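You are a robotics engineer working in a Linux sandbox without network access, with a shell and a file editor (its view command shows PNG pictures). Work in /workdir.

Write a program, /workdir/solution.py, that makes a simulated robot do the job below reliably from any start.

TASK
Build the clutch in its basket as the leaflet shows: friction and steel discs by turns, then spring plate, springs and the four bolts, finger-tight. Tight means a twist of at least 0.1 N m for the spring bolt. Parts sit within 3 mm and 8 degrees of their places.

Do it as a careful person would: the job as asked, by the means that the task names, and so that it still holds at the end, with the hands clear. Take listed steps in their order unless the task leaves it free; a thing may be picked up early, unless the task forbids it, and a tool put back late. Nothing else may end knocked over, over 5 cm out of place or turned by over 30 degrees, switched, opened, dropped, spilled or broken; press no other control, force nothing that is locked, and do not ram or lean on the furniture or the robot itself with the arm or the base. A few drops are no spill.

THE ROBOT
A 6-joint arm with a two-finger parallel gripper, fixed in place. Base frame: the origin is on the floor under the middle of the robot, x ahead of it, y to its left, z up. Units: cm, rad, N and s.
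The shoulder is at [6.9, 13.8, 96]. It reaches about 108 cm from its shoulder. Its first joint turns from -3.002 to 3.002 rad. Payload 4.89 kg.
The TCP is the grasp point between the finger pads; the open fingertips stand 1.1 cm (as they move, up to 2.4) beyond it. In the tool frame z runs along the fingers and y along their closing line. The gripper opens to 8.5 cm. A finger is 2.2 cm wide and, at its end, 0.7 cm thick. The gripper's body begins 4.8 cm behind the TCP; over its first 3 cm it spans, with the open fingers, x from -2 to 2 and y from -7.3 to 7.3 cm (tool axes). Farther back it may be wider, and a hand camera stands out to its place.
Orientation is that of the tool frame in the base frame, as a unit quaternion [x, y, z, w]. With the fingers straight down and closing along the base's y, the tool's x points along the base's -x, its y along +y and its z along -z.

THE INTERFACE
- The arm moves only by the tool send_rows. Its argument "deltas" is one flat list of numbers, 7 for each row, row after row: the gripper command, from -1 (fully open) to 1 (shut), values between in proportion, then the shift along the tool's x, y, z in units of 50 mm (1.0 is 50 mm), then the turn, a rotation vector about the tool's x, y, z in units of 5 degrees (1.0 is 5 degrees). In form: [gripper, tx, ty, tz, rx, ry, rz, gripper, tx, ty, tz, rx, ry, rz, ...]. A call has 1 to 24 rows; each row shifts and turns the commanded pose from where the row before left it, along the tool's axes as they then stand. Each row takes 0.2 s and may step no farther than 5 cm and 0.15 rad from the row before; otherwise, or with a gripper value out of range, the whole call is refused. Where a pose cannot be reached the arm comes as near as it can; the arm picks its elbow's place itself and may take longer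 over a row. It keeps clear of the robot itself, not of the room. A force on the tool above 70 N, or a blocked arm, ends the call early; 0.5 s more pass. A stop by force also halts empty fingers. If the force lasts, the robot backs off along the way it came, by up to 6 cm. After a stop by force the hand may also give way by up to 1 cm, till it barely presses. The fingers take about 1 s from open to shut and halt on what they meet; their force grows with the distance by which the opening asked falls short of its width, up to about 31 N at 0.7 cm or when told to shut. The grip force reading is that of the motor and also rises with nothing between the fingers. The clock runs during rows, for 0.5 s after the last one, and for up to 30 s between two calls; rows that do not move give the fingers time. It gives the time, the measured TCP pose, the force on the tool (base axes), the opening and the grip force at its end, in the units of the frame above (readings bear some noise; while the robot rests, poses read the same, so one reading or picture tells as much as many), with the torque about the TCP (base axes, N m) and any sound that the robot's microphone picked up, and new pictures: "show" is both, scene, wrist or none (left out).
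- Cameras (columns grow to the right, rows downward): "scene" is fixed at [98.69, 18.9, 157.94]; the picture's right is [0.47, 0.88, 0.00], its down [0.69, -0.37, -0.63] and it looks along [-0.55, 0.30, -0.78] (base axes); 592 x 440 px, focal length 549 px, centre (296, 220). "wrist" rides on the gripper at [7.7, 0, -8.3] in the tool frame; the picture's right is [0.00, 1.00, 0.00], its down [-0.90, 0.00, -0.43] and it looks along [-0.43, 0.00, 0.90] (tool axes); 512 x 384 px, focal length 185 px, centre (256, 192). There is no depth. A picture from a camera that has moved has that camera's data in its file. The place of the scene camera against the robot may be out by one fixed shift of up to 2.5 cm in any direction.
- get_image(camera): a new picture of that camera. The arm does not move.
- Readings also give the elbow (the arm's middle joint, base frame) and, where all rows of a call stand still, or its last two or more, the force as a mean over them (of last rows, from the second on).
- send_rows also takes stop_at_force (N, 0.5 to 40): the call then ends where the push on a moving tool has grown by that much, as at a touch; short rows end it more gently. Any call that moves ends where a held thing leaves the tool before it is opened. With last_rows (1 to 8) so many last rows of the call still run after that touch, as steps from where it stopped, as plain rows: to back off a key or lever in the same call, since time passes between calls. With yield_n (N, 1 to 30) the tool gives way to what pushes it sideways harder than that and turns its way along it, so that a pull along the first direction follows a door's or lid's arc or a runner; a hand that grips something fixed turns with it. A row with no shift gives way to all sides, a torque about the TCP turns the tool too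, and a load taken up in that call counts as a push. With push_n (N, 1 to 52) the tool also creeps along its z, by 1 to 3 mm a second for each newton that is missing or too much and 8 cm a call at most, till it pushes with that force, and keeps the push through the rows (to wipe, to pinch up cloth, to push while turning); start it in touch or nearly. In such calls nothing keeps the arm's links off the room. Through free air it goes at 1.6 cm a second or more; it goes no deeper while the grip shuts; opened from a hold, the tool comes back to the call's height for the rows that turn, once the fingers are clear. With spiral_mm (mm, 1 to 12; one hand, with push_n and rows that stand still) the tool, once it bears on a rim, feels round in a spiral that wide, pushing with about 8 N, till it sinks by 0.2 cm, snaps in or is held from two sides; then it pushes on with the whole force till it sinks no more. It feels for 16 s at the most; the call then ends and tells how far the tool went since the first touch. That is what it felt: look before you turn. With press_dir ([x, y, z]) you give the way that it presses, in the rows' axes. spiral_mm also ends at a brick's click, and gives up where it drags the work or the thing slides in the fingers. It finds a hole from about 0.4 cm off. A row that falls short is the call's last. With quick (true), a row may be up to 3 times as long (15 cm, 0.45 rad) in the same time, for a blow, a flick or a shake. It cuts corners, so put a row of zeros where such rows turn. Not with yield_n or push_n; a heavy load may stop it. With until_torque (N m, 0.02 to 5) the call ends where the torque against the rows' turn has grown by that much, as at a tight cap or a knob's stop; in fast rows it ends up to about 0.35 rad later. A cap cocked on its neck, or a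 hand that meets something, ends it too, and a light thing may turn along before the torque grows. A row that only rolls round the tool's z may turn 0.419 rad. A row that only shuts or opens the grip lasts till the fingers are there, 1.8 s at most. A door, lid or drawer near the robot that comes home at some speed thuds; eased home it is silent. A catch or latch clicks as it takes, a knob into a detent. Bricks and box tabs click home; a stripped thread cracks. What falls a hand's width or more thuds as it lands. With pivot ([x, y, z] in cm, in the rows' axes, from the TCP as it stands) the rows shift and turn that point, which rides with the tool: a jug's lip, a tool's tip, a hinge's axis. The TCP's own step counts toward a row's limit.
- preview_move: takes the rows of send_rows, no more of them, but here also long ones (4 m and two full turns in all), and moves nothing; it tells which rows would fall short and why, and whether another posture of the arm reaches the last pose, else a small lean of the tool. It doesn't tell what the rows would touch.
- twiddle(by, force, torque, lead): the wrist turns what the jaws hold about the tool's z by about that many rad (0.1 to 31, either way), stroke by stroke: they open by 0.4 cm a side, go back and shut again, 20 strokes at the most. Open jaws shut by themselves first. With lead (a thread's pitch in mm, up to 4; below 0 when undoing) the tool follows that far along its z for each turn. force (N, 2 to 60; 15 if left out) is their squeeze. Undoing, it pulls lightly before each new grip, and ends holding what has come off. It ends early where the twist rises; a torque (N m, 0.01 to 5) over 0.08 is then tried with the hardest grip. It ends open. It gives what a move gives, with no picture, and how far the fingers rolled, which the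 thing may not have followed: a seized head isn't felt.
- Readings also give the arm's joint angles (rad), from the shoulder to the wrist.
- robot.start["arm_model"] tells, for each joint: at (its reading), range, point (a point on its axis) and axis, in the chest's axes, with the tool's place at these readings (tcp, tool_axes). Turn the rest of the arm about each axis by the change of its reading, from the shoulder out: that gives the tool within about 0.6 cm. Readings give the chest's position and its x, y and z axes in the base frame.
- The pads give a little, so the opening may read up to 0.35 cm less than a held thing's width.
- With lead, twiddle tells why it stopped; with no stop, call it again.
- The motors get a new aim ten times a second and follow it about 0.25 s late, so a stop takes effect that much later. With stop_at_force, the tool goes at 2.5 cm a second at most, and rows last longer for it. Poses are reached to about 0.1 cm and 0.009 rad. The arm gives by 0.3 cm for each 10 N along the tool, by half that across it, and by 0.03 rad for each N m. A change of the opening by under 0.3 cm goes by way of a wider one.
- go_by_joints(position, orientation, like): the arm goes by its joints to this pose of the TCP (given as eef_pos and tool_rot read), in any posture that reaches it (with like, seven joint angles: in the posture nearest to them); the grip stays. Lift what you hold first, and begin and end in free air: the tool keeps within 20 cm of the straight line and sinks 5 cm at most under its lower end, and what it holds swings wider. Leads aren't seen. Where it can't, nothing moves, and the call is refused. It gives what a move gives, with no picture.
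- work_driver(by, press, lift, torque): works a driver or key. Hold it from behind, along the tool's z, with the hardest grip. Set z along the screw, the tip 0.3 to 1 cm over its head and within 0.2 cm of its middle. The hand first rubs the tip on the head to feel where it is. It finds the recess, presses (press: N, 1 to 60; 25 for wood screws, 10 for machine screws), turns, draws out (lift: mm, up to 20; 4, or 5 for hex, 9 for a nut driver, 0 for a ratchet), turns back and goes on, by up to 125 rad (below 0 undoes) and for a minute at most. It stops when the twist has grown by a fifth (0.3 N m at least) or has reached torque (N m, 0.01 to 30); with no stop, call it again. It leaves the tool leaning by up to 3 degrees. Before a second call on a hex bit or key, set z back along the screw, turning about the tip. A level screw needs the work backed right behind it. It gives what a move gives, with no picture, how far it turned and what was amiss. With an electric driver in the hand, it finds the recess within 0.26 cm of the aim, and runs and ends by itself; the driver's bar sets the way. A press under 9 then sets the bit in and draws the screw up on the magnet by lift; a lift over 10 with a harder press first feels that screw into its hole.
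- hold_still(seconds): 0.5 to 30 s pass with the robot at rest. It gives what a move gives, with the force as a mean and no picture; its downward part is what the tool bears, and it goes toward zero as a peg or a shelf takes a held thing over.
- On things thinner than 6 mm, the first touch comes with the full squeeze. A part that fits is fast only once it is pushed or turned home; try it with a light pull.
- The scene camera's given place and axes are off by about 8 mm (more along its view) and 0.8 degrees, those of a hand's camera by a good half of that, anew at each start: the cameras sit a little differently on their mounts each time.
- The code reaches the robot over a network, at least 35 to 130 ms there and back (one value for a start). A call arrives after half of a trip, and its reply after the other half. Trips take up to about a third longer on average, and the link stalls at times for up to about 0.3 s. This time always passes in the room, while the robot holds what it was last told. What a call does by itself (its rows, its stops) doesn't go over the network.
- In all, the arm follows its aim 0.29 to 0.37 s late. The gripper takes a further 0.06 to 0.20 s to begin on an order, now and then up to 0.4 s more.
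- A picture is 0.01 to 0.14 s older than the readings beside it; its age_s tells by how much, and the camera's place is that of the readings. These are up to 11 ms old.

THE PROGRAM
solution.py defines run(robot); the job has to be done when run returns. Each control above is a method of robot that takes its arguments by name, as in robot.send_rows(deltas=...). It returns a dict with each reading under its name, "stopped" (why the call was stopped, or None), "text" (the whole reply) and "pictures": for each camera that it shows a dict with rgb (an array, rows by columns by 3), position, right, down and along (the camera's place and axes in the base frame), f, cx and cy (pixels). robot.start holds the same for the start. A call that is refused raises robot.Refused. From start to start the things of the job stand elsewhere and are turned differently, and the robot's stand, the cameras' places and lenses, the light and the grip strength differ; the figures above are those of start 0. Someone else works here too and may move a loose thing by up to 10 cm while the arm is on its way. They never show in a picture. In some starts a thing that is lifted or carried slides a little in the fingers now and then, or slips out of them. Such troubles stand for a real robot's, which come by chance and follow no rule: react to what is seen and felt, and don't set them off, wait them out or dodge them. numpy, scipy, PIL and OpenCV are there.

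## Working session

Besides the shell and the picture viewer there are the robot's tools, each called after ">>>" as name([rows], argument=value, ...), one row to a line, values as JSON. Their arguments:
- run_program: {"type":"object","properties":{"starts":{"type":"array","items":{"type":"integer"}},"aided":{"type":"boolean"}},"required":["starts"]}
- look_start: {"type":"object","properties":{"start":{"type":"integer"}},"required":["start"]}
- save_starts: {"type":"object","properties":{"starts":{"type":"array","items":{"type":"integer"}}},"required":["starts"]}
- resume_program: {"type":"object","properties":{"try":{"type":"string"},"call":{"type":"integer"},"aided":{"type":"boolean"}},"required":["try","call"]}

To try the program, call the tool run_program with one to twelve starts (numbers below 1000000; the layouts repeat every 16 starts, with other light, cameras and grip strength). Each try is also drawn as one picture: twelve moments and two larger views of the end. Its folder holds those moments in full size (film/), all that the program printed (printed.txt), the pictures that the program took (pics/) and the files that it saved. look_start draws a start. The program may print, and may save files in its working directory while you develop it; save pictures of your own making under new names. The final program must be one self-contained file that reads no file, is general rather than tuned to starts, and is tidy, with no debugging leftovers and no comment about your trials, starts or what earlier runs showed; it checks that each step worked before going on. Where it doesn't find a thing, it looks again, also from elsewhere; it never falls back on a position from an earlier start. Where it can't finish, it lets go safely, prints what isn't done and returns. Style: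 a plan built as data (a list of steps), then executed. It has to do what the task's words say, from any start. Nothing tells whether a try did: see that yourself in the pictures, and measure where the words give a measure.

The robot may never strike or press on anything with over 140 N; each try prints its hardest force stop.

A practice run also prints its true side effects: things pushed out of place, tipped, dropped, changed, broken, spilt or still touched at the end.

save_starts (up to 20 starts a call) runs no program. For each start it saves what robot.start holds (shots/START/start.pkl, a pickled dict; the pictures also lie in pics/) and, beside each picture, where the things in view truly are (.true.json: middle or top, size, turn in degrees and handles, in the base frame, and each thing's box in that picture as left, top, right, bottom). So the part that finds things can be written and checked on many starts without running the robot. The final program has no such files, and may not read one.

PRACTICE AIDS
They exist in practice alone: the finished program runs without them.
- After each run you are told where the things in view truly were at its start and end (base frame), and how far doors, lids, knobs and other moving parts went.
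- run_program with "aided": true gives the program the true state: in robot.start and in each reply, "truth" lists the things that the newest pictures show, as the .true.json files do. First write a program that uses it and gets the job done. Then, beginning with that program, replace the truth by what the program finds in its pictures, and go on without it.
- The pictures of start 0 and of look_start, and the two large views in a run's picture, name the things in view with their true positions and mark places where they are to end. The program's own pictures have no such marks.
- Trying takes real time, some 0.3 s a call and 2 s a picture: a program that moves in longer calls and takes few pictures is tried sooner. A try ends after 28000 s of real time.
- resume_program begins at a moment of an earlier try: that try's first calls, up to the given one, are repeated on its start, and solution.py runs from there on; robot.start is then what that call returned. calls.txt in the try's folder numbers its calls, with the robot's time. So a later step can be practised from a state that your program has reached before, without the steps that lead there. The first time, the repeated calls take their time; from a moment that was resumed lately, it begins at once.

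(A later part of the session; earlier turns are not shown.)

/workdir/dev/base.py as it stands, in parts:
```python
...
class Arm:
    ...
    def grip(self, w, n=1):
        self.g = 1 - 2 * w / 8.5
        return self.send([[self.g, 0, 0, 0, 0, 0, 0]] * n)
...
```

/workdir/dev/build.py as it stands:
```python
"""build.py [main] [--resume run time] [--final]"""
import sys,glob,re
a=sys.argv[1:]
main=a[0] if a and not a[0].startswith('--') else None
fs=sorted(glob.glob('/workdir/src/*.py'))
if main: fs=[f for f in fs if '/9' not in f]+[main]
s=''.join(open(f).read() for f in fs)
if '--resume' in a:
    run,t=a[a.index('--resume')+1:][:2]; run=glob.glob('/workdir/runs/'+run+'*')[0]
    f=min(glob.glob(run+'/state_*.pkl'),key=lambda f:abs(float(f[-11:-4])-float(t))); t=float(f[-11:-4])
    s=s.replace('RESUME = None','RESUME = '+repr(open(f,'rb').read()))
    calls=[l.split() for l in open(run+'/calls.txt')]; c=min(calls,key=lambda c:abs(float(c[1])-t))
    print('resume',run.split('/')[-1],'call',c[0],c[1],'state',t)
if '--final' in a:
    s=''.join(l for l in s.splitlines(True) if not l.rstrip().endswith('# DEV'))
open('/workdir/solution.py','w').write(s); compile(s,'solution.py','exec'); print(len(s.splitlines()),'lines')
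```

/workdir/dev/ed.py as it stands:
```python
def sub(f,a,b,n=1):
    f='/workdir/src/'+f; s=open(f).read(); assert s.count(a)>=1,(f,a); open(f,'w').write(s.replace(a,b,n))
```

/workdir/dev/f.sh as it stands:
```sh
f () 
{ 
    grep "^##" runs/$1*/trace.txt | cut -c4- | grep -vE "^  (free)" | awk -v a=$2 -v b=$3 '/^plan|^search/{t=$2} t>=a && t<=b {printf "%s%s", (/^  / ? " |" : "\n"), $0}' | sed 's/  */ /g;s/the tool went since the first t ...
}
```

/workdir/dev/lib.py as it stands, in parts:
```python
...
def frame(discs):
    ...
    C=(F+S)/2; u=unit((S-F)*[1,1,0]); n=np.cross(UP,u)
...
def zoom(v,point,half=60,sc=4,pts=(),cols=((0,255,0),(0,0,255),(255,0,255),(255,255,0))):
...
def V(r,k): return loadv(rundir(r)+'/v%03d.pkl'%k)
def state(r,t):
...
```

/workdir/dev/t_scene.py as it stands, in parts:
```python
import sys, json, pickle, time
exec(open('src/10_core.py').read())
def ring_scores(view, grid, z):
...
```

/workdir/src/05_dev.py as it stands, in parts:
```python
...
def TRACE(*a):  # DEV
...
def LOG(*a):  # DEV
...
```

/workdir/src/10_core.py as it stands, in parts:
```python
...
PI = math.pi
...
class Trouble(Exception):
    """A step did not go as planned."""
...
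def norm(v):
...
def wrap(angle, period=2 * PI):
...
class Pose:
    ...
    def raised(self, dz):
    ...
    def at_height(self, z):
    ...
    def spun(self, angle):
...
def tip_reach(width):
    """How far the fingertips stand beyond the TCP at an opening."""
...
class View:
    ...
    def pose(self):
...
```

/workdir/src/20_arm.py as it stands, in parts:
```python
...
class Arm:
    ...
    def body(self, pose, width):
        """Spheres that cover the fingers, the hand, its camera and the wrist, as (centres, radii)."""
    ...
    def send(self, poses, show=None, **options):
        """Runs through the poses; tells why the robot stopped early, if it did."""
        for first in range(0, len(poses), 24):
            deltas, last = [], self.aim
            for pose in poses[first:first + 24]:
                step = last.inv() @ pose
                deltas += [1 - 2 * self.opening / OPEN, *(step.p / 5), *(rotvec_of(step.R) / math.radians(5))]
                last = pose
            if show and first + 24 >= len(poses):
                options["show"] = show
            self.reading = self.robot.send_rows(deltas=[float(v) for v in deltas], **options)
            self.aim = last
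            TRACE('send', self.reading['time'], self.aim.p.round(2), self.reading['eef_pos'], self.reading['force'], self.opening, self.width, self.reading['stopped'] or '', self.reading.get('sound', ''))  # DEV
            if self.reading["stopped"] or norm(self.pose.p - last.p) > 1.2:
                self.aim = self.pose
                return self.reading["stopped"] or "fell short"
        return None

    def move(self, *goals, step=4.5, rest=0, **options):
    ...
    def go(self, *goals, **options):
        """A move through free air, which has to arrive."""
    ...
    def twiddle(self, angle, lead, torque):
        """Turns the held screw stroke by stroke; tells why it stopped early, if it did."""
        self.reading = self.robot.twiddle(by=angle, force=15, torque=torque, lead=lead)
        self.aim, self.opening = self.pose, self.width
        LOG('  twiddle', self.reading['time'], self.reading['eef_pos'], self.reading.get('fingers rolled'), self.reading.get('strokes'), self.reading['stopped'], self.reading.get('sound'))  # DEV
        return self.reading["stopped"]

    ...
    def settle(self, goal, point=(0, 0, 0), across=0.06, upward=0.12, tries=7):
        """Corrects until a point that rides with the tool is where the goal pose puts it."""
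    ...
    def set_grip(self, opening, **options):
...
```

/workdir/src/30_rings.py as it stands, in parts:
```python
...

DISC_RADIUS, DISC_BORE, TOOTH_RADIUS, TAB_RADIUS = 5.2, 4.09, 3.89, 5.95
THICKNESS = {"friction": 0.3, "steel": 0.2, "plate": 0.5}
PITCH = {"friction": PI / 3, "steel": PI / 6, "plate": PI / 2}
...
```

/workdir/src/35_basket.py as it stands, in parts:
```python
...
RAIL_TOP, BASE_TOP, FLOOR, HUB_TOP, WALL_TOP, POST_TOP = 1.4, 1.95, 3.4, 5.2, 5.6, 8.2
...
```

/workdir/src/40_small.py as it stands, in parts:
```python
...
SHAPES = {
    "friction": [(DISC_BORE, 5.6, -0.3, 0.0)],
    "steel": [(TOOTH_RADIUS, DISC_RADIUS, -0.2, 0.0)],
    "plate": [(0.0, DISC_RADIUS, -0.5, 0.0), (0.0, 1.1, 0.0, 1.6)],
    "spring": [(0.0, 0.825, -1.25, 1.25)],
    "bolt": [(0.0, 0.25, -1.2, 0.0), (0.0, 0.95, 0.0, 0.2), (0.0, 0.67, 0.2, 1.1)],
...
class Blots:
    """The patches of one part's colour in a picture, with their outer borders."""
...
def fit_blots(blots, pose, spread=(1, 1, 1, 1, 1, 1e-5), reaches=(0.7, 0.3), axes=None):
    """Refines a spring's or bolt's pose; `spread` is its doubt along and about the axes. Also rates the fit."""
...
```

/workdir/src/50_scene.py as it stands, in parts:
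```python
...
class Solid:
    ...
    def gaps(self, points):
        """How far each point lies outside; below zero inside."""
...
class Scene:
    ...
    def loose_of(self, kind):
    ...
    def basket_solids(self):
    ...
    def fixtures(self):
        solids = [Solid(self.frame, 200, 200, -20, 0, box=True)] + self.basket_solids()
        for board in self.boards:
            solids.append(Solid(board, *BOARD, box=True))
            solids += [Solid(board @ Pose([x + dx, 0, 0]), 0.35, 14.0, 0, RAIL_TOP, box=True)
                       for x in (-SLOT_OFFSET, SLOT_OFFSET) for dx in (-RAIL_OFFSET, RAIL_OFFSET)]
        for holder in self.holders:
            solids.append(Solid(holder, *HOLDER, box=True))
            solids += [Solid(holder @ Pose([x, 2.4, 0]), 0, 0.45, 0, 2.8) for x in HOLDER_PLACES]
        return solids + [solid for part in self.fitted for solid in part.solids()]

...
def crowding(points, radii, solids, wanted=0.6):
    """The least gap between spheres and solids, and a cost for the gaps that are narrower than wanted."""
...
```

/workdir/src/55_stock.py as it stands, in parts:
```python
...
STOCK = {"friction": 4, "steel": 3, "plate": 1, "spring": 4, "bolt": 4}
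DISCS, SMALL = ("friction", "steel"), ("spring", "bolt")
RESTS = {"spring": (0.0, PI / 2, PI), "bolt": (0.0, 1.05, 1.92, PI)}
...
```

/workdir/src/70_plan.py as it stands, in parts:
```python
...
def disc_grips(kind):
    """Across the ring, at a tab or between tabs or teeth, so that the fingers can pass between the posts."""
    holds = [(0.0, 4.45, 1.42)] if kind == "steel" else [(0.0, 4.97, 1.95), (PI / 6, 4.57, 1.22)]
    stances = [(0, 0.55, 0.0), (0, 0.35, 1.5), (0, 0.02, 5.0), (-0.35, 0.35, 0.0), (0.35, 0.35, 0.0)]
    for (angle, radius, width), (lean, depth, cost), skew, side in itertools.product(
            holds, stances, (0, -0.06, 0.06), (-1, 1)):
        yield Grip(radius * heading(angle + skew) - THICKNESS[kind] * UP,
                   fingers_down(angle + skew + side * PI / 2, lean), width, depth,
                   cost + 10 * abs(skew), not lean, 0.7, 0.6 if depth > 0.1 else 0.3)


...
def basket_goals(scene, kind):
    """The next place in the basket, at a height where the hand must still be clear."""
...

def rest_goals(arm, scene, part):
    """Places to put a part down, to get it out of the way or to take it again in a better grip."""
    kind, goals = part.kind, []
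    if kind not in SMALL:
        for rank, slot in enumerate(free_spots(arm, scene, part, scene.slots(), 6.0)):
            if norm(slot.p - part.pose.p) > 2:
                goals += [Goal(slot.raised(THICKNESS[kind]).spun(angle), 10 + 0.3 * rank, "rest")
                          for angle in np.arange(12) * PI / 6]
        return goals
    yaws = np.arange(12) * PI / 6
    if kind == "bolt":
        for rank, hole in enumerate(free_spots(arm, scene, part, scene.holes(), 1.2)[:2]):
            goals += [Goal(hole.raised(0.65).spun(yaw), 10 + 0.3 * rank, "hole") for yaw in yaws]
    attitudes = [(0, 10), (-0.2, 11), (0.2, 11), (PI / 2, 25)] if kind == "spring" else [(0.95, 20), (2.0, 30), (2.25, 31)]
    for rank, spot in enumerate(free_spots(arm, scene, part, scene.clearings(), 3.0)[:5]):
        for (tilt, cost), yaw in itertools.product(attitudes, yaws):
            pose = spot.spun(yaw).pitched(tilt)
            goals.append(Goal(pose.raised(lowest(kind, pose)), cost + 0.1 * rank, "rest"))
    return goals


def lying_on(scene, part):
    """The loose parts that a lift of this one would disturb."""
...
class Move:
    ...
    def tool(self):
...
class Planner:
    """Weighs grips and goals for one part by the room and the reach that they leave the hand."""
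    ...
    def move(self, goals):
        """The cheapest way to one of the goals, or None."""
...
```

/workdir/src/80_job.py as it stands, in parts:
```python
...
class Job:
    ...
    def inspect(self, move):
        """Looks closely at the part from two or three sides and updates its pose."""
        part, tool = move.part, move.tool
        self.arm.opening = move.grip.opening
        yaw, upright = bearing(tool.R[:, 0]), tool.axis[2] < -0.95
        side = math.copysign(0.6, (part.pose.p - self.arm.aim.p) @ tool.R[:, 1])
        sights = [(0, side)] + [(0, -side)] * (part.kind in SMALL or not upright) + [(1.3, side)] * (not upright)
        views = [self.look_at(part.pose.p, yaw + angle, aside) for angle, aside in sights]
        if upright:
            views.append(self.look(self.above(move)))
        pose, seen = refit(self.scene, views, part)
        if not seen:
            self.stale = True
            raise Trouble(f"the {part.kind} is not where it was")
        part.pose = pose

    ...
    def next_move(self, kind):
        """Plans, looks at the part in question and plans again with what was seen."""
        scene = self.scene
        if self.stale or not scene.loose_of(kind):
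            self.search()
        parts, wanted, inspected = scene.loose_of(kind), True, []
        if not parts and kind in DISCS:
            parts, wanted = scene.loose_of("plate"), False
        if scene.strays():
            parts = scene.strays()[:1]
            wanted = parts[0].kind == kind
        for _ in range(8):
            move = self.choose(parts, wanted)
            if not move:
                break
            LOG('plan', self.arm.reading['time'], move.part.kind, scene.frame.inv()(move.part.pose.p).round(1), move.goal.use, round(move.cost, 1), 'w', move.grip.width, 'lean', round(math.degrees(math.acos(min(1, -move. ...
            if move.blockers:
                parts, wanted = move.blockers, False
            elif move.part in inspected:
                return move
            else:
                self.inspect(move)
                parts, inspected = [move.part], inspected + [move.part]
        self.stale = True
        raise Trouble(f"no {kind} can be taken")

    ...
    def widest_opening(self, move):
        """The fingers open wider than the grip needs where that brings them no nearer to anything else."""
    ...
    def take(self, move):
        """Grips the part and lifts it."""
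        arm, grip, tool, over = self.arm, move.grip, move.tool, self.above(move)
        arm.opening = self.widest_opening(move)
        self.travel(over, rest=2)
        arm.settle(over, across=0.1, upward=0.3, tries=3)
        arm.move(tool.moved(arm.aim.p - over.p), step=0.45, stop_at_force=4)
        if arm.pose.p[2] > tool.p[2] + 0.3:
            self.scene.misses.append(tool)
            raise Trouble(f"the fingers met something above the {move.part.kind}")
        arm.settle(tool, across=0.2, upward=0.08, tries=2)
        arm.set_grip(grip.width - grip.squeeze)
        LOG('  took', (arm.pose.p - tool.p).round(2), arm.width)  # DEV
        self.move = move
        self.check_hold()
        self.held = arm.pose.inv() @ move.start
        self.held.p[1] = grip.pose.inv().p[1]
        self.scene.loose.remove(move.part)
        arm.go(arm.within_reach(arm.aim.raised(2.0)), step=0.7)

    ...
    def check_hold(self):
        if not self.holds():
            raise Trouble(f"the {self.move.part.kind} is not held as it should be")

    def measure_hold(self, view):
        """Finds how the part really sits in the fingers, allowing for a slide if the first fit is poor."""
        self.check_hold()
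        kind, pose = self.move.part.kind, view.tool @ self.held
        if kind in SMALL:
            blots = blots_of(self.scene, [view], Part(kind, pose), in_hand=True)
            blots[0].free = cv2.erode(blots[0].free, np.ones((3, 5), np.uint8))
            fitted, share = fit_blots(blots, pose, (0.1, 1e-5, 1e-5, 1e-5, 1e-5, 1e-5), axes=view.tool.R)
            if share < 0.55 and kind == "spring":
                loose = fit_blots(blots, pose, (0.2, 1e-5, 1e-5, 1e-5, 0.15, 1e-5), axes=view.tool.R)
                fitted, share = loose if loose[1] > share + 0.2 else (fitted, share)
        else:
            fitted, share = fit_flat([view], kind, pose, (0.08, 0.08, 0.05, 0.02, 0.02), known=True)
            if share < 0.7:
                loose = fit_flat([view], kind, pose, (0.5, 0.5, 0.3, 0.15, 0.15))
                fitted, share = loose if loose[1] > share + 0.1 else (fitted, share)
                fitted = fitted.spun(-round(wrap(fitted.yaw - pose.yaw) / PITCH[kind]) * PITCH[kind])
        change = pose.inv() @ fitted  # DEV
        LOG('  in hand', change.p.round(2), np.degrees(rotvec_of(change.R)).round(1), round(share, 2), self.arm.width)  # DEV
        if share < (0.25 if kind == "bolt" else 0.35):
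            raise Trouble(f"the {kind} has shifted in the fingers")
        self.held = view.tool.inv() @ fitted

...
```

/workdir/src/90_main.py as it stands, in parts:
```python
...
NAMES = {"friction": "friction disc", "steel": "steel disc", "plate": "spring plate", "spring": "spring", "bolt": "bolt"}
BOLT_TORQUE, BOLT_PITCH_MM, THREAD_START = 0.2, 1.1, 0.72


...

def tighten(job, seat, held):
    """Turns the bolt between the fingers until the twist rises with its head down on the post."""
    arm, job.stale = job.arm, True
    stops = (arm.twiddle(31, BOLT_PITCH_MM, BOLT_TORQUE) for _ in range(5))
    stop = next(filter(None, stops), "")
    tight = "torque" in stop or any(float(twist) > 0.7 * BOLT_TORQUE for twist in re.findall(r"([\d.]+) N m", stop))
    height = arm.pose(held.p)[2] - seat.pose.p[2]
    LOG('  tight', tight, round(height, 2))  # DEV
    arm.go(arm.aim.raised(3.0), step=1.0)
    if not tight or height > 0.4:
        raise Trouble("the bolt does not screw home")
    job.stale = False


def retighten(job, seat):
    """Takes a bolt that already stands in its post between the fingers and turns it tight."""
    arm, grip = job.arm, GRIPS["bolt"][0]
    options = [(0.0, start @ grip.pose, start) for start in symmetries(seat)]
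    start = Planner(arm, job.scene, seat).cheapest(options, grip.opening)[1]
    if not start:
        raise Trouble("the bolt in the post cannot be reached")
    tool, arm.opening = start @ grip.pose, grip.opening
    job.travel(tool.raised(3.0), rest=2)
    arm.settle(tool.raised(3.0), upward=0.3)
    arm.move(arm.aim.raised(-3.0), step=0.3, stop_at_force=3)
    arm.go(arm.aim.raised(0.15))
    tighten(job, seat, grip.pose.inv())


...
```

View /tmp/o.png

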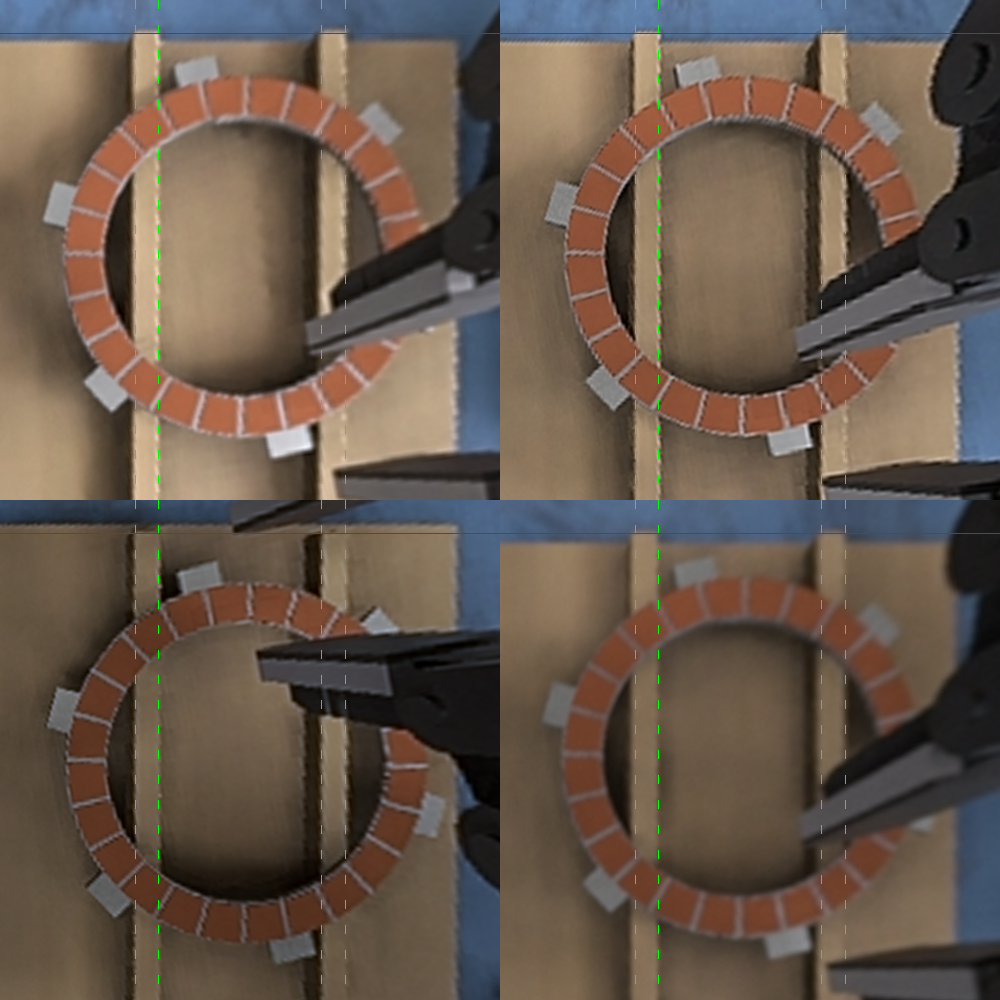

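```bash
cd /workdir && cat > /tmp/t.py <<'E'
exec(open('dev/lib.py').read())
for s,t in ((43,50),(44,50),(46,50),(47,50),(41,50),(45,50)):
    j=state('022_start%d'%s,t); sc=j.scene; arm=j.arm
    part=min(sc.loose_of('friction'),key=lambda q:norm(q.pose.p-sc.frame.p))
    m=Planner(arm,sc,part).move(basket_goals(sc,'friction'))
    rails=[q for q in sc.fixtures() if q.box and q.b==14.0 or q.box and q.b==14.05]
    print(s,round(m.cost,1),m.grip.width,m.grip.cost,m.tool.p.round(2),[round(crowding(*arm.body(m.tool,m.grip.opening+d),rails)[0],2) for d in (0,.4,.8)],j.widest_opening(m),
      'basket',round(crowding(*arm.body(m.goal.pose@m.grip.pose,m.grip.opening),sc.basket_solids())[0],2),round(crowding(*arm.body(m.goal.pose.raised(-0.55)@m.grip.pose,m.grip.opening),sc.basket_solids()[-4:])[0],2))
E
python3 /tmp/t.py; python3 - <<'E'
exec(open('/workdir/dev/ed.py').read())
sub('50_scene.py','0.35, 14.0, 0, RAIL_TOP','0.4, 14.05, 0, RAIL_TOP')
sub('70_plan.py','holds, stances, (0, -0.06, 0.06), (-1, 1)):','holds, stances, (0, -0.06, 0.06, -0.12, 0.12), (-1, 1)):')
E
python3 /tmp/t.py
```

```text
43 5.5 1.95 0.6 [12.92 75.86 77.2 ] [np.float64(0.05), np.float64(0.08), np.float64(0.04)] 3.45 basket 0.39 0.38
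44 3.8 1.95 0.6 [24.14 65.45 77.21] [np.float64(0.11), np.float64(0.08), np.float64(0.03)] 2.65 basket 0.39 0.38
46 4.2 1.95 0.6 [12.57 71.91 77.21] [np.float64(0.1), np.float64(0.1), np.float64(0.09)] 3.45 basket 0.39 0.38
47 4.7 1.22 0.6 [23.25 68.16 77.32] [np.float64(0.09), np.float64(0.05), np.float64(0.01)] 1.92 basket 0.38 0.37
41 3.8 1.95 0.6 [16.86 74.04 77.23] [np.float64(0.12), np.float64(0.14), np.float64(0.1)] 3.45 basket 0.39 0.38
45 4.4 1.95 0.6 [19.61 66.38 77.22] [np.float64(0.09), np.float64(0.05), np.float64(0.01)] 2.65 basket 0.39 0.38
43 2.2 1.95 1.2 [13.21 75.92 77.2 ] [np.float64(0.41), np.float64(0.43), np.float64(0.41)] 3.45 basket 0.26 0.26
44 2.2 1.95 1.2 [23.85 65.38 77.21] [np.float64(0.47), np.float64(0.44), np.float64(0.41)] 3.45 basket 0.26 0.26
46 2.2 1.95 1.2 [12.86 71.94 77.21] [np.float64(0.46), np.float64(0.46), np.float64(0.45)] 3.45 basket 0.26 0.26
47 2.3 1.95 1.2 [21.63 68.6  77.31] [np.float64(0.36), np.float64(0.37), np.float64(0.35)] 3.45 basket 0.26 0.26
41 2.2 1.95 1.2 [17.16 74.08 77.23] [np.float64(0.47), np.float64(0.49), np.float64(0.47)] 3.45 basket 0.26 0.26
45 2.2 1.95 1.2 [19.32 66.32 77.22] [np.float64(0.44), np.float64(0.42), np.float64(0.39)] 3.45 basket 0.26 0.26
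```

```bash
cd /workdir && grep -B1 -E "in hand" runs/022_start46/trace.txt | grep -A1 picture | tr '\n' ' ' | sed 's/-- /\n/g' | tail -14 | cut -c1-100
```

```text
picture 43 333.0 ##   in hand [-0.01 -0.07 -0.02] [ 0.4  0.3 -0.2] 0.85 2.2 
picture 46 358.8 ##   in hand [-0.11 -0.27 -0.01] [0.1 0.  3. ] 0.95 1.47 
picture 50 394.4 ##   in hand [0.11 0.27 0.09] [-0.1 -0.3 -0.1] 0.95 1.95 
picture 54 423.2 ##   in hand [-0.05 -0.11 -0.04] [-0.2 -0.8  0.4] 0.86 2.2 
picture 59 471.8 ##   in hand [-0.01 -0.   -0.  ] [-0.   8.9  0. ] 0.95 1.65 
picture 64 508.7 ##   in hand [0.01 0.   0.  ] [-0.  11.7  0. ] 0.46 1.7 
picture 69 566.6 ##   in hand [ 0.08 -0.    0.08] [ 0.  0. -0.] 0.1 1.69 
picture 83 635.1 ##   in hand [-0.03 -0.    0.  ] [ 0.  0. -0.] 0.88 1.66 
picture 88 685.1 ##   in hand [-0.  0. -0.] [-0.  0. -0.] 0.09 1.68 
picture 101 747.7 ##   in hand [-0.16  0.   -0.  ] [-0.  0. -0.] 0.75 1.6 
picture 106 778.1 ##   in hand [0.07 0.   0.  ] [ 0.  0. -0.] 0.57 1.36 
picture 111 967.7 ##   in hand [-0.02 -0.   -0.  ] [0. 0. 0.] 0.39 1.21 
picture 116 1171.2 ##   in hand [0.12 0.   0.  ] [0. 0. 0.] 0.96 1.17 
picture 121 1357.4 ##   in hand [-0.04  0.    0.  ] [ 0. -0.  0.] 0.59 1.21 
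```

```bash
cd /workdir && cat > /tmp/t.py <<'E'
exec(open('dev/lib.py').read())
ims=[];ms=[]
for k in (59,64,69,88,83,111):
    v=V('022_start46',k); p=v.tool([0,0,2.3])
    ims.append(zoom(v,p,40,4))
    kind='bolt' if k==111 else 'spring'
    b=Blots(v,kind); w=V('022_start46',k); w.rgb=np.dstack([b.mask*255.,b.free*100.,b.free*100.]); ms.append(zoom(w,p,40,4))
cv2.imwrite('/tmp/o.png',np.vstack([np.hstack(ims[:3]),np.hstack(ms[:3]),np.hstack(ims[3:]),np.hstack(ms[3:])]))
E
python3 /tmp/t.py
```

```text
(no output)
```

View /tmp/o.png

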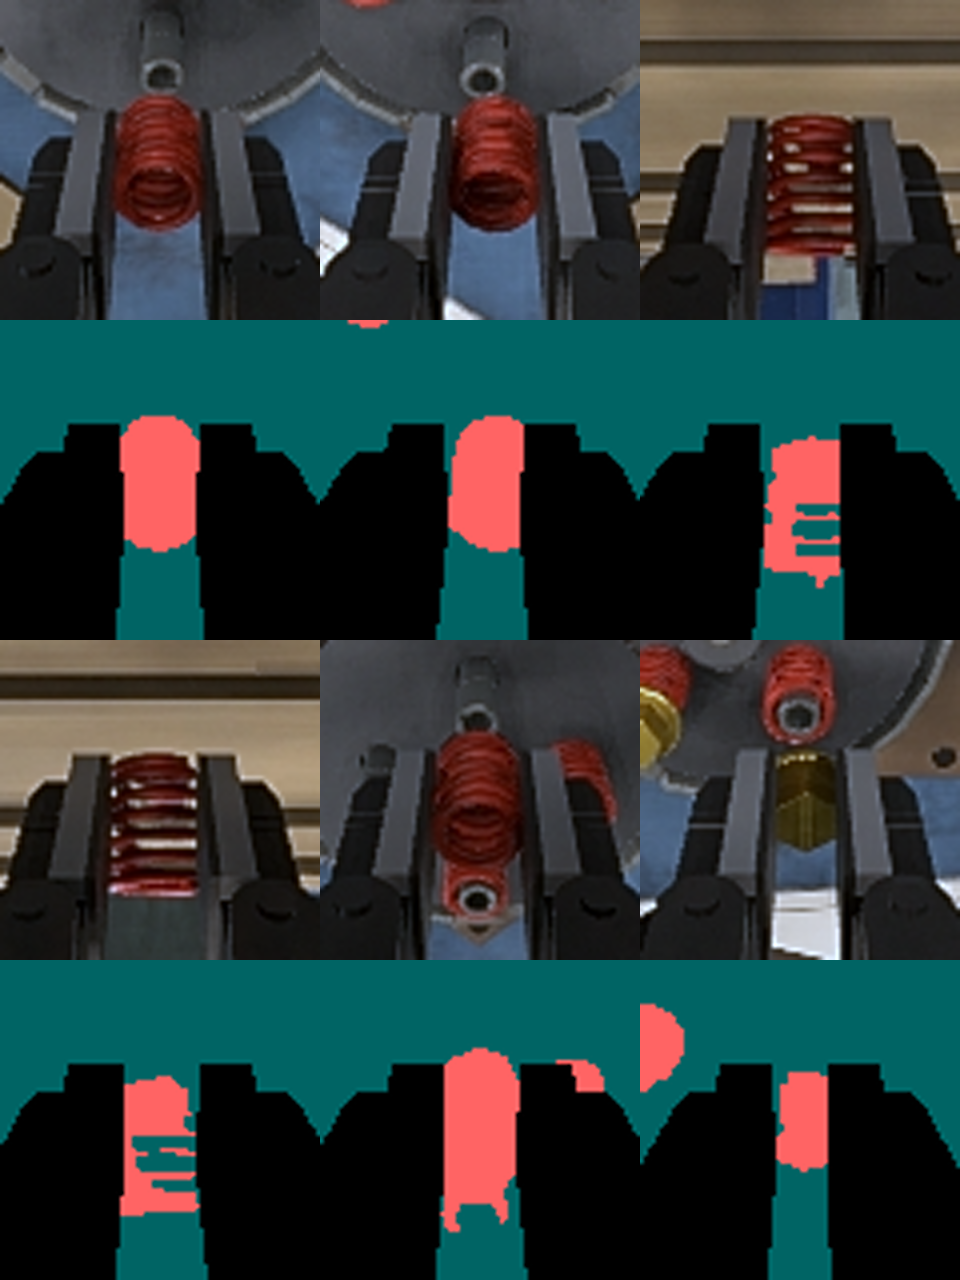

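```bash
cd /workdir && . dev/f.sh; for s in 41 43 44 45 46 47; do echo == $s; f 022_start$s 0 3000 900 | grep "spring \[" | grep -v "| refit[^|]*$" | sed 's/| took [^|]*//; s/| looks.*//' | cut -c1-330; done
```

```text
== 41
plan 388.3 spring [ 2.8 -9.2 1.3] basket 0.1 w 1.65 | in hand [ 0.02 0. -0. ] [-0. 9. 0.] 0.78 1.66 | lowered 1.17 [-0.1 -0.4 -0.2] | press {} [] | lowered 0.61 [-0.9 2. 1.1] | press {'sp': 3} [': [-0.11, -0.1, -0.09]'] | lowered -0.01 [0.3 1.4 0.4] 
plan 426.7 spring [ -5.9 -11.6 1.2] basket 2.1 w 1.65
plan 445.8 spring [ -2.3 -15.1 3.2] basket 0.1 w 1.65 | in hand [-0. 0. -0.] [-0. 0. 0.] 0.55 1.66 | lowered 0.38 [ 2.3 5. -1.6] | press {} [] | lowered 0.01 [4.9 4.6 5.6] 
plan 479.1 spring [14.1 -8.9 1.9] basket 0.1 w 1.65 | in hand [-0.16 0. 0. ] [ 0. 0. -0.] 0.7 1.7 | lowered -0.0 [ 0.3 -0.6 0.2] 
plan 511.2 spring [ -5.9 -11.6 1.3] basket 10.3 w 1.65 | in hand [-0.17 -0. -0. ] [-0. 0. -0.] 0.5 1.68 | lowered 0.59 [ 0. 1.1 -0.9] | press {} [] | lowered -0.01 [-0.3 1.6 5.5] 
== 43
plan 394.8 spring [ 0.6 -10.3 1.2] basket 0.1 w 1.65 | in hand [-0.04 -0. -0. ] [-0. 10.2 -0. ] 0.93 1.61 | lowered 1.52 [ 0.1 0.1 -0.6] | press {} [] | lowered 0.85 [2.6 1.2 0.9] | press {'sp': 3} [': [0.02, -0.13, -0.05]'] | lowered -0.06 [0.1 2. 0.7] 
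plan 430.1 spring [-6. -9.5 1.3] basket 0.1 w 1.65 | in hand [0.12 0. 0. ] [-0. 7.1 -0. ] 0.74 1.66 | lowered 2.54 [-0.3 0.5 1. ] | press {} [] | lowered 2.51 [-0.7 0.1 7.9] | press {'sp': 3} [': [-0.04, -0.22, -2.54]'] | lowered -0.01 [-0.4 1. 0.7] 
plan 460.9 spring [ -2.3 -15.1 3.1] basket 0.1 w 1.65 | in hand [-0.1 -0. 0. ] [0. 0. 0.] 0.73 1.66 | lowered 0.01 [ 0. -1.2 2.6] 
plan 489.3 spring [ 16.2 -16. 2.6] basket 0.1 w 1.65 | in hand [ 0.01 0. -0. ] [ 0. -0. -0.] 0.54 1.64 | lowered 2.39 [-1. 0.5 0. ] | press {} [] | lowered 2.34 [-4.7 -3.9 8.1] | press {'sp': 3} [': [-0.23, -0.2, -2.37]'] | lowered -0.0 [-0.3 0.5 0.8] 
== 44
plan 418.4 spring [-13.4 -19.8 1.9] rest 11.0 w 1.65 | in hand [ 0.1 -0. 0. ] [ 0. 11.6 0. ] 0.91 1.68
plan 525.8 spring [ -2.1 -10.1 1.3] basket 0.1 w 1.65 | in hand [ 0.01 -0. -0. ] [ 0. 9.4 -0. ] 0.78 1.63 | lowered 0.87 [ 0.4 -0.4 -1.1] | press {} [] | lowered 0.45 [0. 1.4 3.1] | press {'sp': 3} [': [-0.11, -0.15, -0.35]'] | lowered 0.0 [-0.2 0.6 -0.9] 
plan 564.0 spring [ 2.3 -15.1 3.2] basket 0.1 w 1.65 | in hand [ 0.04 -0. -0. ] [-0. 0. -0.] 0.56 1.67 | lowered 0.04 [-0.4 0. 0.3] 
plan 593.8 spring [ 12.7 -18.2 1.9] basket 0.1 w 1.65 | in hand [-0. 0. 0.] [ 0. -0. -0.] 0.9 1.59 | lowered -0.01 [-0.2 0.7 0.6] 
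plan 625.0 spring [-26.8 -10.6 1.8] basket 0.1 w 1.65 | in hand [-0.03 -0. 0. ] [-0. 0. -0.] 0.91 1.69 | lowered -0.0 [-0.2 -0.8 2.7] 
== 45
plan 461.6 spring [-0.7 -9.3 1.3] basket 0.1 w 1.65 | in hand [ 0.12 0. -0. ] [-0. 11.2 0. ] 0.71 1.68 | lowered 1.68 [ 1.8 3.5 -1.5] | press {} [] | lowered 1.07 [ 2.5 1. -0.6] | press {'sp': 3} [': [0.05, 0.17, -0.01]'] | lowered 0.02 [ 1.1 -0.8 1.3] 
plan 503.7 spring [ -9.2 -10.3 1.3] basket 0.1 w 1.65 | in hand [0.05 0. 0. ] [0. 0. 0.] 0.78 1.7 | lowered 0.01 [-0.4 -0.4 3.3] 
plan 536.6 spring [12.4 -8.3 1.8] basket 0.1 w 1.65 | in hand [0.05 0. 0. ] [-0. -0. 0.] 0.88 1.69 | lowered 1.18 [0.9 0.5 0. ] | press {} [] | lowered 0.38 [4.3 2.3 1.4] | press {'sp': 3} [': [0.13, 0.15, -0.01]'] | lowered 0.0 [0.1 0.1 0.2] 
plan 575.8 spring [ -2.3 -15.1 3.1] basket 0.1 w 1.65 | in hand [-0.1 0. 0. ] [-0. 0. 0.] 0.91 1.69 | lowered 1.47 [-0.3 0.1 -0.6] | press {} [] | lowered 0.61 [-3. 0.6 1.9] | press {'sp': 3} [': [-0.13, -0.1, 0.0]'] | lowered 0.01 [-0.6 2.3 0.7] 
== 46
plan 460.4 spring [ 4.6 -11. 1.3] basket 0.4 w 1.65 | in hand [-0.01 -0. -0. ] [-0. 8.9 0. ] 0.95 1.65 | lowered 0.82 [ 0.5 -1. -1. ] | press {} [] | lowered 0.47 [-1.5 0.7 4.3] | press {'sp': 3} [': [-0.06, -0.14, -0.1]'] | lowered -0.02 [0. 1.1 0.9] 
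plan 499.5 spring [ -3.3 -12.9 3.2] basket 0.1 w 1.65 | in hand [0.01 0. 0. ] [-0. 11.7 0. ] 0.46 1.7 | lowered 2.47 [0.1 2. 0. ] | press {} [] | lowered 2.07 [ 2. 4. -1.] | press {'sp': 3} [': [0.12, 0.03, -0.95]'] | lowered 0.04 [ 0.1 -0.1 1.9] 
plan 543.5 spring [ -9.6 -10. 0.8] rest 14.4 w 1.65 lean 45 34 tilt 11 [] | in hand [ 0.08 -0. 0.08] [ 0. 0. -0.] 0.1 1.69
plan 624.3 spring [-19.5 -8.3 1.9] basket 0.1 w 1.65 | in hand [-0.03 -0. 0. ] [ 0. 0. -0.] 0.88 1.66 | lowered 0.01 [0.1 0.8 0.5] 
plan 661.4 spring [ 10.6 -16.3 0.8] rest 14.6 w 1.65 lean 45 34 tilt 11 [] | in hand [-0. 0. -0.] [-0. 0. -0.] 0.09 1.68
plan 737.9 spring [ 18.9 -10.4 1.9] basket 0.1 w 1.65 | in hand [-0.16 0. -0. ] [-0. 0. -0.] 0.75 1.6 | lowered 0.6 [0.3 0.9 0.2] | press {} [] | lowered 0.03 [0.6 3.5 3.2] 
== 47
plan 540.2 spring [ 4.5 -10.4 1.3] basket 0.1 w 1.65 | in hand [ 0.22 -0. -0. ] [ 0. 7.6 -0. ] 0.72 1.68 | lowered 0.76 [-0.9 -0.3 -1.2] | press {} [] | lowered 0.2 [ 0.1 -3. 0.4] 
plan 567.9 spring [ 9.9 -9.8 1.3] basket 0.1 w 1.65 | in hand [ 0.13 0. -0. ] [0. 0. 0.] 0.7 1.63 | lowered -0.02 [0. 0.4 0.6] 
plan 598.0 spring [ -2.2 -15.1 3.1] basket 0.1 w 1.65 | in hand [ 0.04 -0. 0. ] [-0. -0. -0.] 0.76 1.68 | lowered -0.01 [0.2 0.8 0.6] 
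plan 632.7 spring [ -4.4 -10.5 0.8] rest 15.1 w 1.65 lean 35 44 tilt 11 [] | in hand [0.09 0. 0.12] [ 0. -0. 0.] 0.39 1.69
plan 678.1 spring [-20.2 -6.6 1.9] basket 0.1 w 1.65 | in hand [ 0.1 -0. -0. ] [ 0. -0. 0.] 0.81 1.62 | lowered 2.41 [0.5 0.4 0.2] | press {} [] | lowered 1.86 [-1.3 -2.9 1. ] | press {'sp': 3} [': [0.01, -0.25, -0.11]'] | lowered -0.08 [-0.2 -0.6 0.3] 
```

```bash
cd /workdir && python3 - <<'E'
exec(open('dev/ed.py').read())
sub('80_job.py','''            if share < 0.55 and kind == "spring":
                loose = fit_blots(blots, pose, (0.2, 1e-5, 1e-5, 1e-5, 0.15, 1e-5), axes=view.tool.R)
                fitted, share = loose if loose[1] > share + 0.2 else (fitted, share)
''','''            least = 0.25 if self.move.grip.true else 0.0
''')
sub('80_job.py','''                fitted = fitted.spun(-round(wrap(fitted.yaw - pose.yaw) / PITCH[kind]) * PITCH[kind])
''','''                fitted = fitted.spun(-round(wrap(fitted.yaw - pose.yaw) / PITCH[kind]) * PITCH[kind])
            least = 0.35
''')
sub('80_job.py','if share < (0.25 if kind == "bolt" else 0.35):','if share < least:')
sub('80_job.py','"""Finds how the part really sits in the fingers, allowing for a slide if the first fit is poor."""','"""Finds how the part really sits in the fingers, where it may have slid."""')
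s=open('src/90_main.py').read()
a=s.index('def tighten('); b=s.index('def retighten(')
s=s[:a]+'''def head_height(job, seat):
    """Feels with shut fingers how far a bolt's head stands above its seat."""
    arm, width = job.arm, 0.4
    target = seat.pose.p[2] + SHAPES["bolt"][-1][-1] + tip_reach(width)
    arm.go(arm.aim.at_height(target + 1.5), step=1.0)
    arm.set_grip(width)
    arm.move(arm.aim.at_height(target - 0.3), step=0.25, stop_at_force=3)
    height = arm.pose.p[2] - target
    arm.go(arm.aim.raised(2.5), step=1.0)
    return height


def tighten(job, seat, held):
    """Turns the bolt between the fingers and follows it down until the twist rises with its head on the post."""
    arm, job.stale = job.arm, True
    height, home = arm.pose.p[2], seat.pose.p[2] + held.p[2] + 0.05
    for torque in BOLT_TORQUES:
        rolled, stop = arm.twiddle(31, BOLT_PITCH_MM, torque)
        if stop:
            break
        height = max(home, height - rolled / (2 * PI) * BOLT_PITCH_MM / 10)
        arm.settle(arm.aim.at_height(height), across=0.2, upward=0.07, tries=3)
    tight = "torque" in stop or any(float(twist) >= BOLT_TORQUES[-1] for twist in re.findall(r"([\\d.]+) N m", stop))
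    height = head_height(job, seat)
    LOG('  tight', tight, round(height, 2))  # DEV
    if not tight or height > THREAD_START / 2:
        raise Trouble("the bolt does not screw home")
    job.stale = False


'''+s[b:]
s=s.replace('''BOLT_TORQUE, BOLT_PITCH_MM, THREAD_START = 0.2, 1.1, 0.72
''','''BOLT_PITCH_MM, THREAD_START = 1.1, 0.72

# The twist asked for in each round of turning, in N m: less at last, in case the fingers slip on the head.
BOLT_TORQUES = (0.2, 0.2, 0.2, 0.2, 0.17, 0.15, 0.14)
''')
s=s.replace('''    arm.go(arm.aim.raised(0.15))
    tighten''','''    arm.settle(tool.raised(0.05), across=0.2, upward=0.07, tries=3)
    tighten''')
open('src/90_main.py','w').write(s)
sub('20_arm.py','''tells why it stopped early, if it did."""
        self.reading = self.robot.twiddle''','''gives the angle and why it stopped, if it did."""
        self.reading = self.robot.twiddle''')
sub('20_arm.py','''        return self.reading["stopped"]

    def route''','''        TRACE('text', [l for l in self.reading['text'].splitlines() if l.split(':')[0] not in ('time', 'eef_pos', 'tool_rot', 'joint angles', 'elbow', 'chest position', 'chest axes')])  # DEV
        return abs(float(self.reading["fingers rolled"])), self.reading["stopped"] or ""

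    def route''')
E
sed -n 1,200p src/90_main.py | grep -n "held" 
```

```text
90:    held, job.held = job.held, None
91:    tighten(job, seat, held)
106:def tighten(job, seat, held):
109:    height, home = arm.pose.p[2], seat.pose.p[2] + held.p[2] + 0.05
```

```bash
cd /workdir && python3 - <<'E'
exec(open('dev/ed.py').read())
sub('20_arm.py','abs(float(self.reading["fingers rolled"]))','abs(float(self.reading.get("fingers rolled", 0)))')
E
grep -n -E '^.{121,}$' src/[1-9]*.py | grep -v "# DEV"; python3 dev/build.py --final; python3 -m pyflakes solution.py 2>&1 | head; python3 - <<'E'
import re,ast
s=open('/workdir/solution.py').read()
t=ast.parse(s)
names=set()
for n in ast.walk(t):
    if isinstance(n,(ast.FunctionDef,ast.ClassDef)): names.add(n.name)
for n in t.body:
    if isinstance(n,ast.Assign):
        for x in ast.walk(n):
            if isinstance(x,ast.Name) and isinstance(x.ctx,ast.Store): names.add(x.id)
    if isinstance(n,(ast.Import,ast.ImportFrom)):
        for a in n.names: names.add(a.asname or a.name)
print([n for n in names if len(re.findall(r'\b'+n+r'\b',s))<2])
E
head -12 solution.py
```

```text
src/50_scene.py:84:        rings = [(0, 6.6, BASE_TOP, FLOOR), (5.35, 5.75, FLOOR, WALL_TOP), (3.27, 3.9, FLOOR, HUB_TOP), (0, 0.9, FLOOR, 4.4)]
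src/50_scene.py:125:    return gaps.min(), float(np.sum(np.maximum(1 - gaps / wanted, 0) ** 2 + 5 * np.maximum(1 - 2 * gaps / wanted, 0) ** 2))
src/70_plan.py:117:    attitudes = [(0, 10), (-0.2, 11), (0.2, 11), (PI / 2, 25)] if kind == "spring" else [(0.95, 20), (2.0, 30), (2.25, 31)]
src/70_plan.py:161:            apart = np.r_[(tool.p - miss.p) / 0.6, (tool.axis - miss.axis) / 0.3, np.cross(tool.R[:, 1], miss.R[:, 1]) / 0.3]
src/80_job.py:85:        for part in sorted(parts, key=lambda p: (len(lying_on(scene, p)), p.pose.tilt > 0.3, norm(p.pose.p - scene.frame.p))):
src/90_main.py:5:NAMES = {"friction": "friction disc", "steel": "steel disc", "plate": "spring plate", "spring": "spring", "bolt": "bolt"}
1952 lines
python3.13: No module named pyflakes
['__matmul__', 'TAB_RADIUS', '__call__']
import functools
import itertools
import math
import re

import cv2
import numpy as np
from scipy.spatial.transform import Rotation

PI = math.pi
UP = np.array([0.0, 0.0, 1.0])
```

```bash
cd /workdir && python3 - <<'E'
exec(open('dev/ed.py').read())
sub('50_scene.py','''        rings = [(0, 6.6, BASE_TOP, FLOOR), (5.35, 5.75, FLOOR, WALL_TOP), (3.27, 3.9, FLOOR, HUB_TOP), (0, 0.9, FLOOR, 4.4)]
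''','''        rings = [(0, 6.6, BASE_TOP, FLOOR), (5.35, 5.75, FLOOR, WALL_TOP), (3.27, 3.9, FLOOR, HUB_TOP),
                 (0, 0.9, FLOOR, 4.4)]
''')
sub('50_scene.py','''    return gaps.min(), float(np.sum(np.maximum(1 - gaps / wanted, 0) ** 2 + 5 * np.maximum(1 - 2 * gaps / wanted, 0) ** 2))''',
'''    costs = np.maximum(1 - gaps / wanted, 0) ** 2 + 5 * np.maximum(1 - 2 * gaps / wanted, 0) ** 2
    return gaps.min(), float(costs.sum())''')
sub('70_plan.py','''    attitudes = [(0, 10), (-0.2, 11), (0.2, 11), (PI / 2, 25)] if kind == "spring" else [(0.95, 20), (2.0, 30), (2.25, 31)]
''','')
sub('70_plan.py','itertools.product(attitudes, yaws)','itertools.product(ATTITUDES[kind], yaws)')
sub('70_plan.py','''def rest_goals(''','''# How a small part may be put down: its tilt, and the cost of bringing it upright from there.
ATTITUDES = {"spring": [(0, 10), (-0.2, 11), (0.2, 11), (PI / 2, 25)], "bolt": [(0.95, 20), (2.0, 30), (2.25, 31)]}


def rest_goals(''')
sub('70_plan.py','''            apart = np.r_[(tool.p - miss.p) / 0.6, (tool.axis - miss.axis) / 0.3, np.cross(tool.R[:, 1], miss.R[:, 1]) / 0.3]
''','''            turned = np.r_[tool.axis - miss.axis, np.cross(tool.R[:, 1], miss.R[:, 1])]
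            apart = np.r_[(tool.p - miss.p) / 0.6, turned / 0.3]
''')
sub('80_job.py','''        for part in sorted(parts, key=lambda p: (len(lying_on(scene, p)), p.pose.tilt > 0.3, norm(p.pose.p - scene.frame.p))):
''','''
        def handiness(part):
            return len(lying_on(scene, part)), part.pose.tilt > 0.3, norm(part.pose.p - scene.frame.p)

        for part in sorted(parts, key=handiness):
''')
sub('90_main.py','''NAMES = {"friction": "friction disc", "steel": "steel disc", "plate": "spring plate", "spring": "spring", "bolt": "bolt"}
''','')
sub('55_stock.py','''DISCS, SMALL =''','''NAMES = {"friction": "friction disc", "steel": "steel disc", "plate": "spring plate", "spring": "spring",
         "bolt": "bolt"}
DISCS, SMALL =''')
s=open('src/80_job.py').read()
for a,b in (('the {part.kind} is','the {NAMES[part.kind]} is'),('no {kind} c','no {NAMES[kind]} c'),('the {move.part.kind}"','the {NAMES[move.part.kind]}"'),('the {self.move.part.kind} ','the {NAMES[self.move.part.kind]} '),('the {kind} has','the {NAMES[kind]} has')):
    assert a in s,a; s=s.replace(a,b)
open('src/80_job.py','w').write(s)
sub('30_rings.py','DISC_RADIUS, DISC_BORE, TOOTH_RADIUS, TAB_RADIUS = 5.2, 4.09, 3.89, 5.95','DISC_RADIUS, DISC_BORE, TOOTH_RADIUS = 5.2, 4.09, 3.89')
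sub('10_core.py','import functools\n','''"""Builds a multi-plate clutch in its basket: discs by turns, spring plate, springs and finger-tight bolts.

The hand camera is calibrated on the discs and then finds every part. Each part is looked at closely, gripped
(by way of a resting place if it lies badly), measured again in the fingers, felt into its seat and checked there.
Units are cm, rad and N. The plan is at the end of the file.
"""
import functools
''')
E
grep -n -E '^.{121,}$' src/[1-9]*.py | grep -v "# DEV"; python3 dev/build.py
```

```text
2029 lines
```

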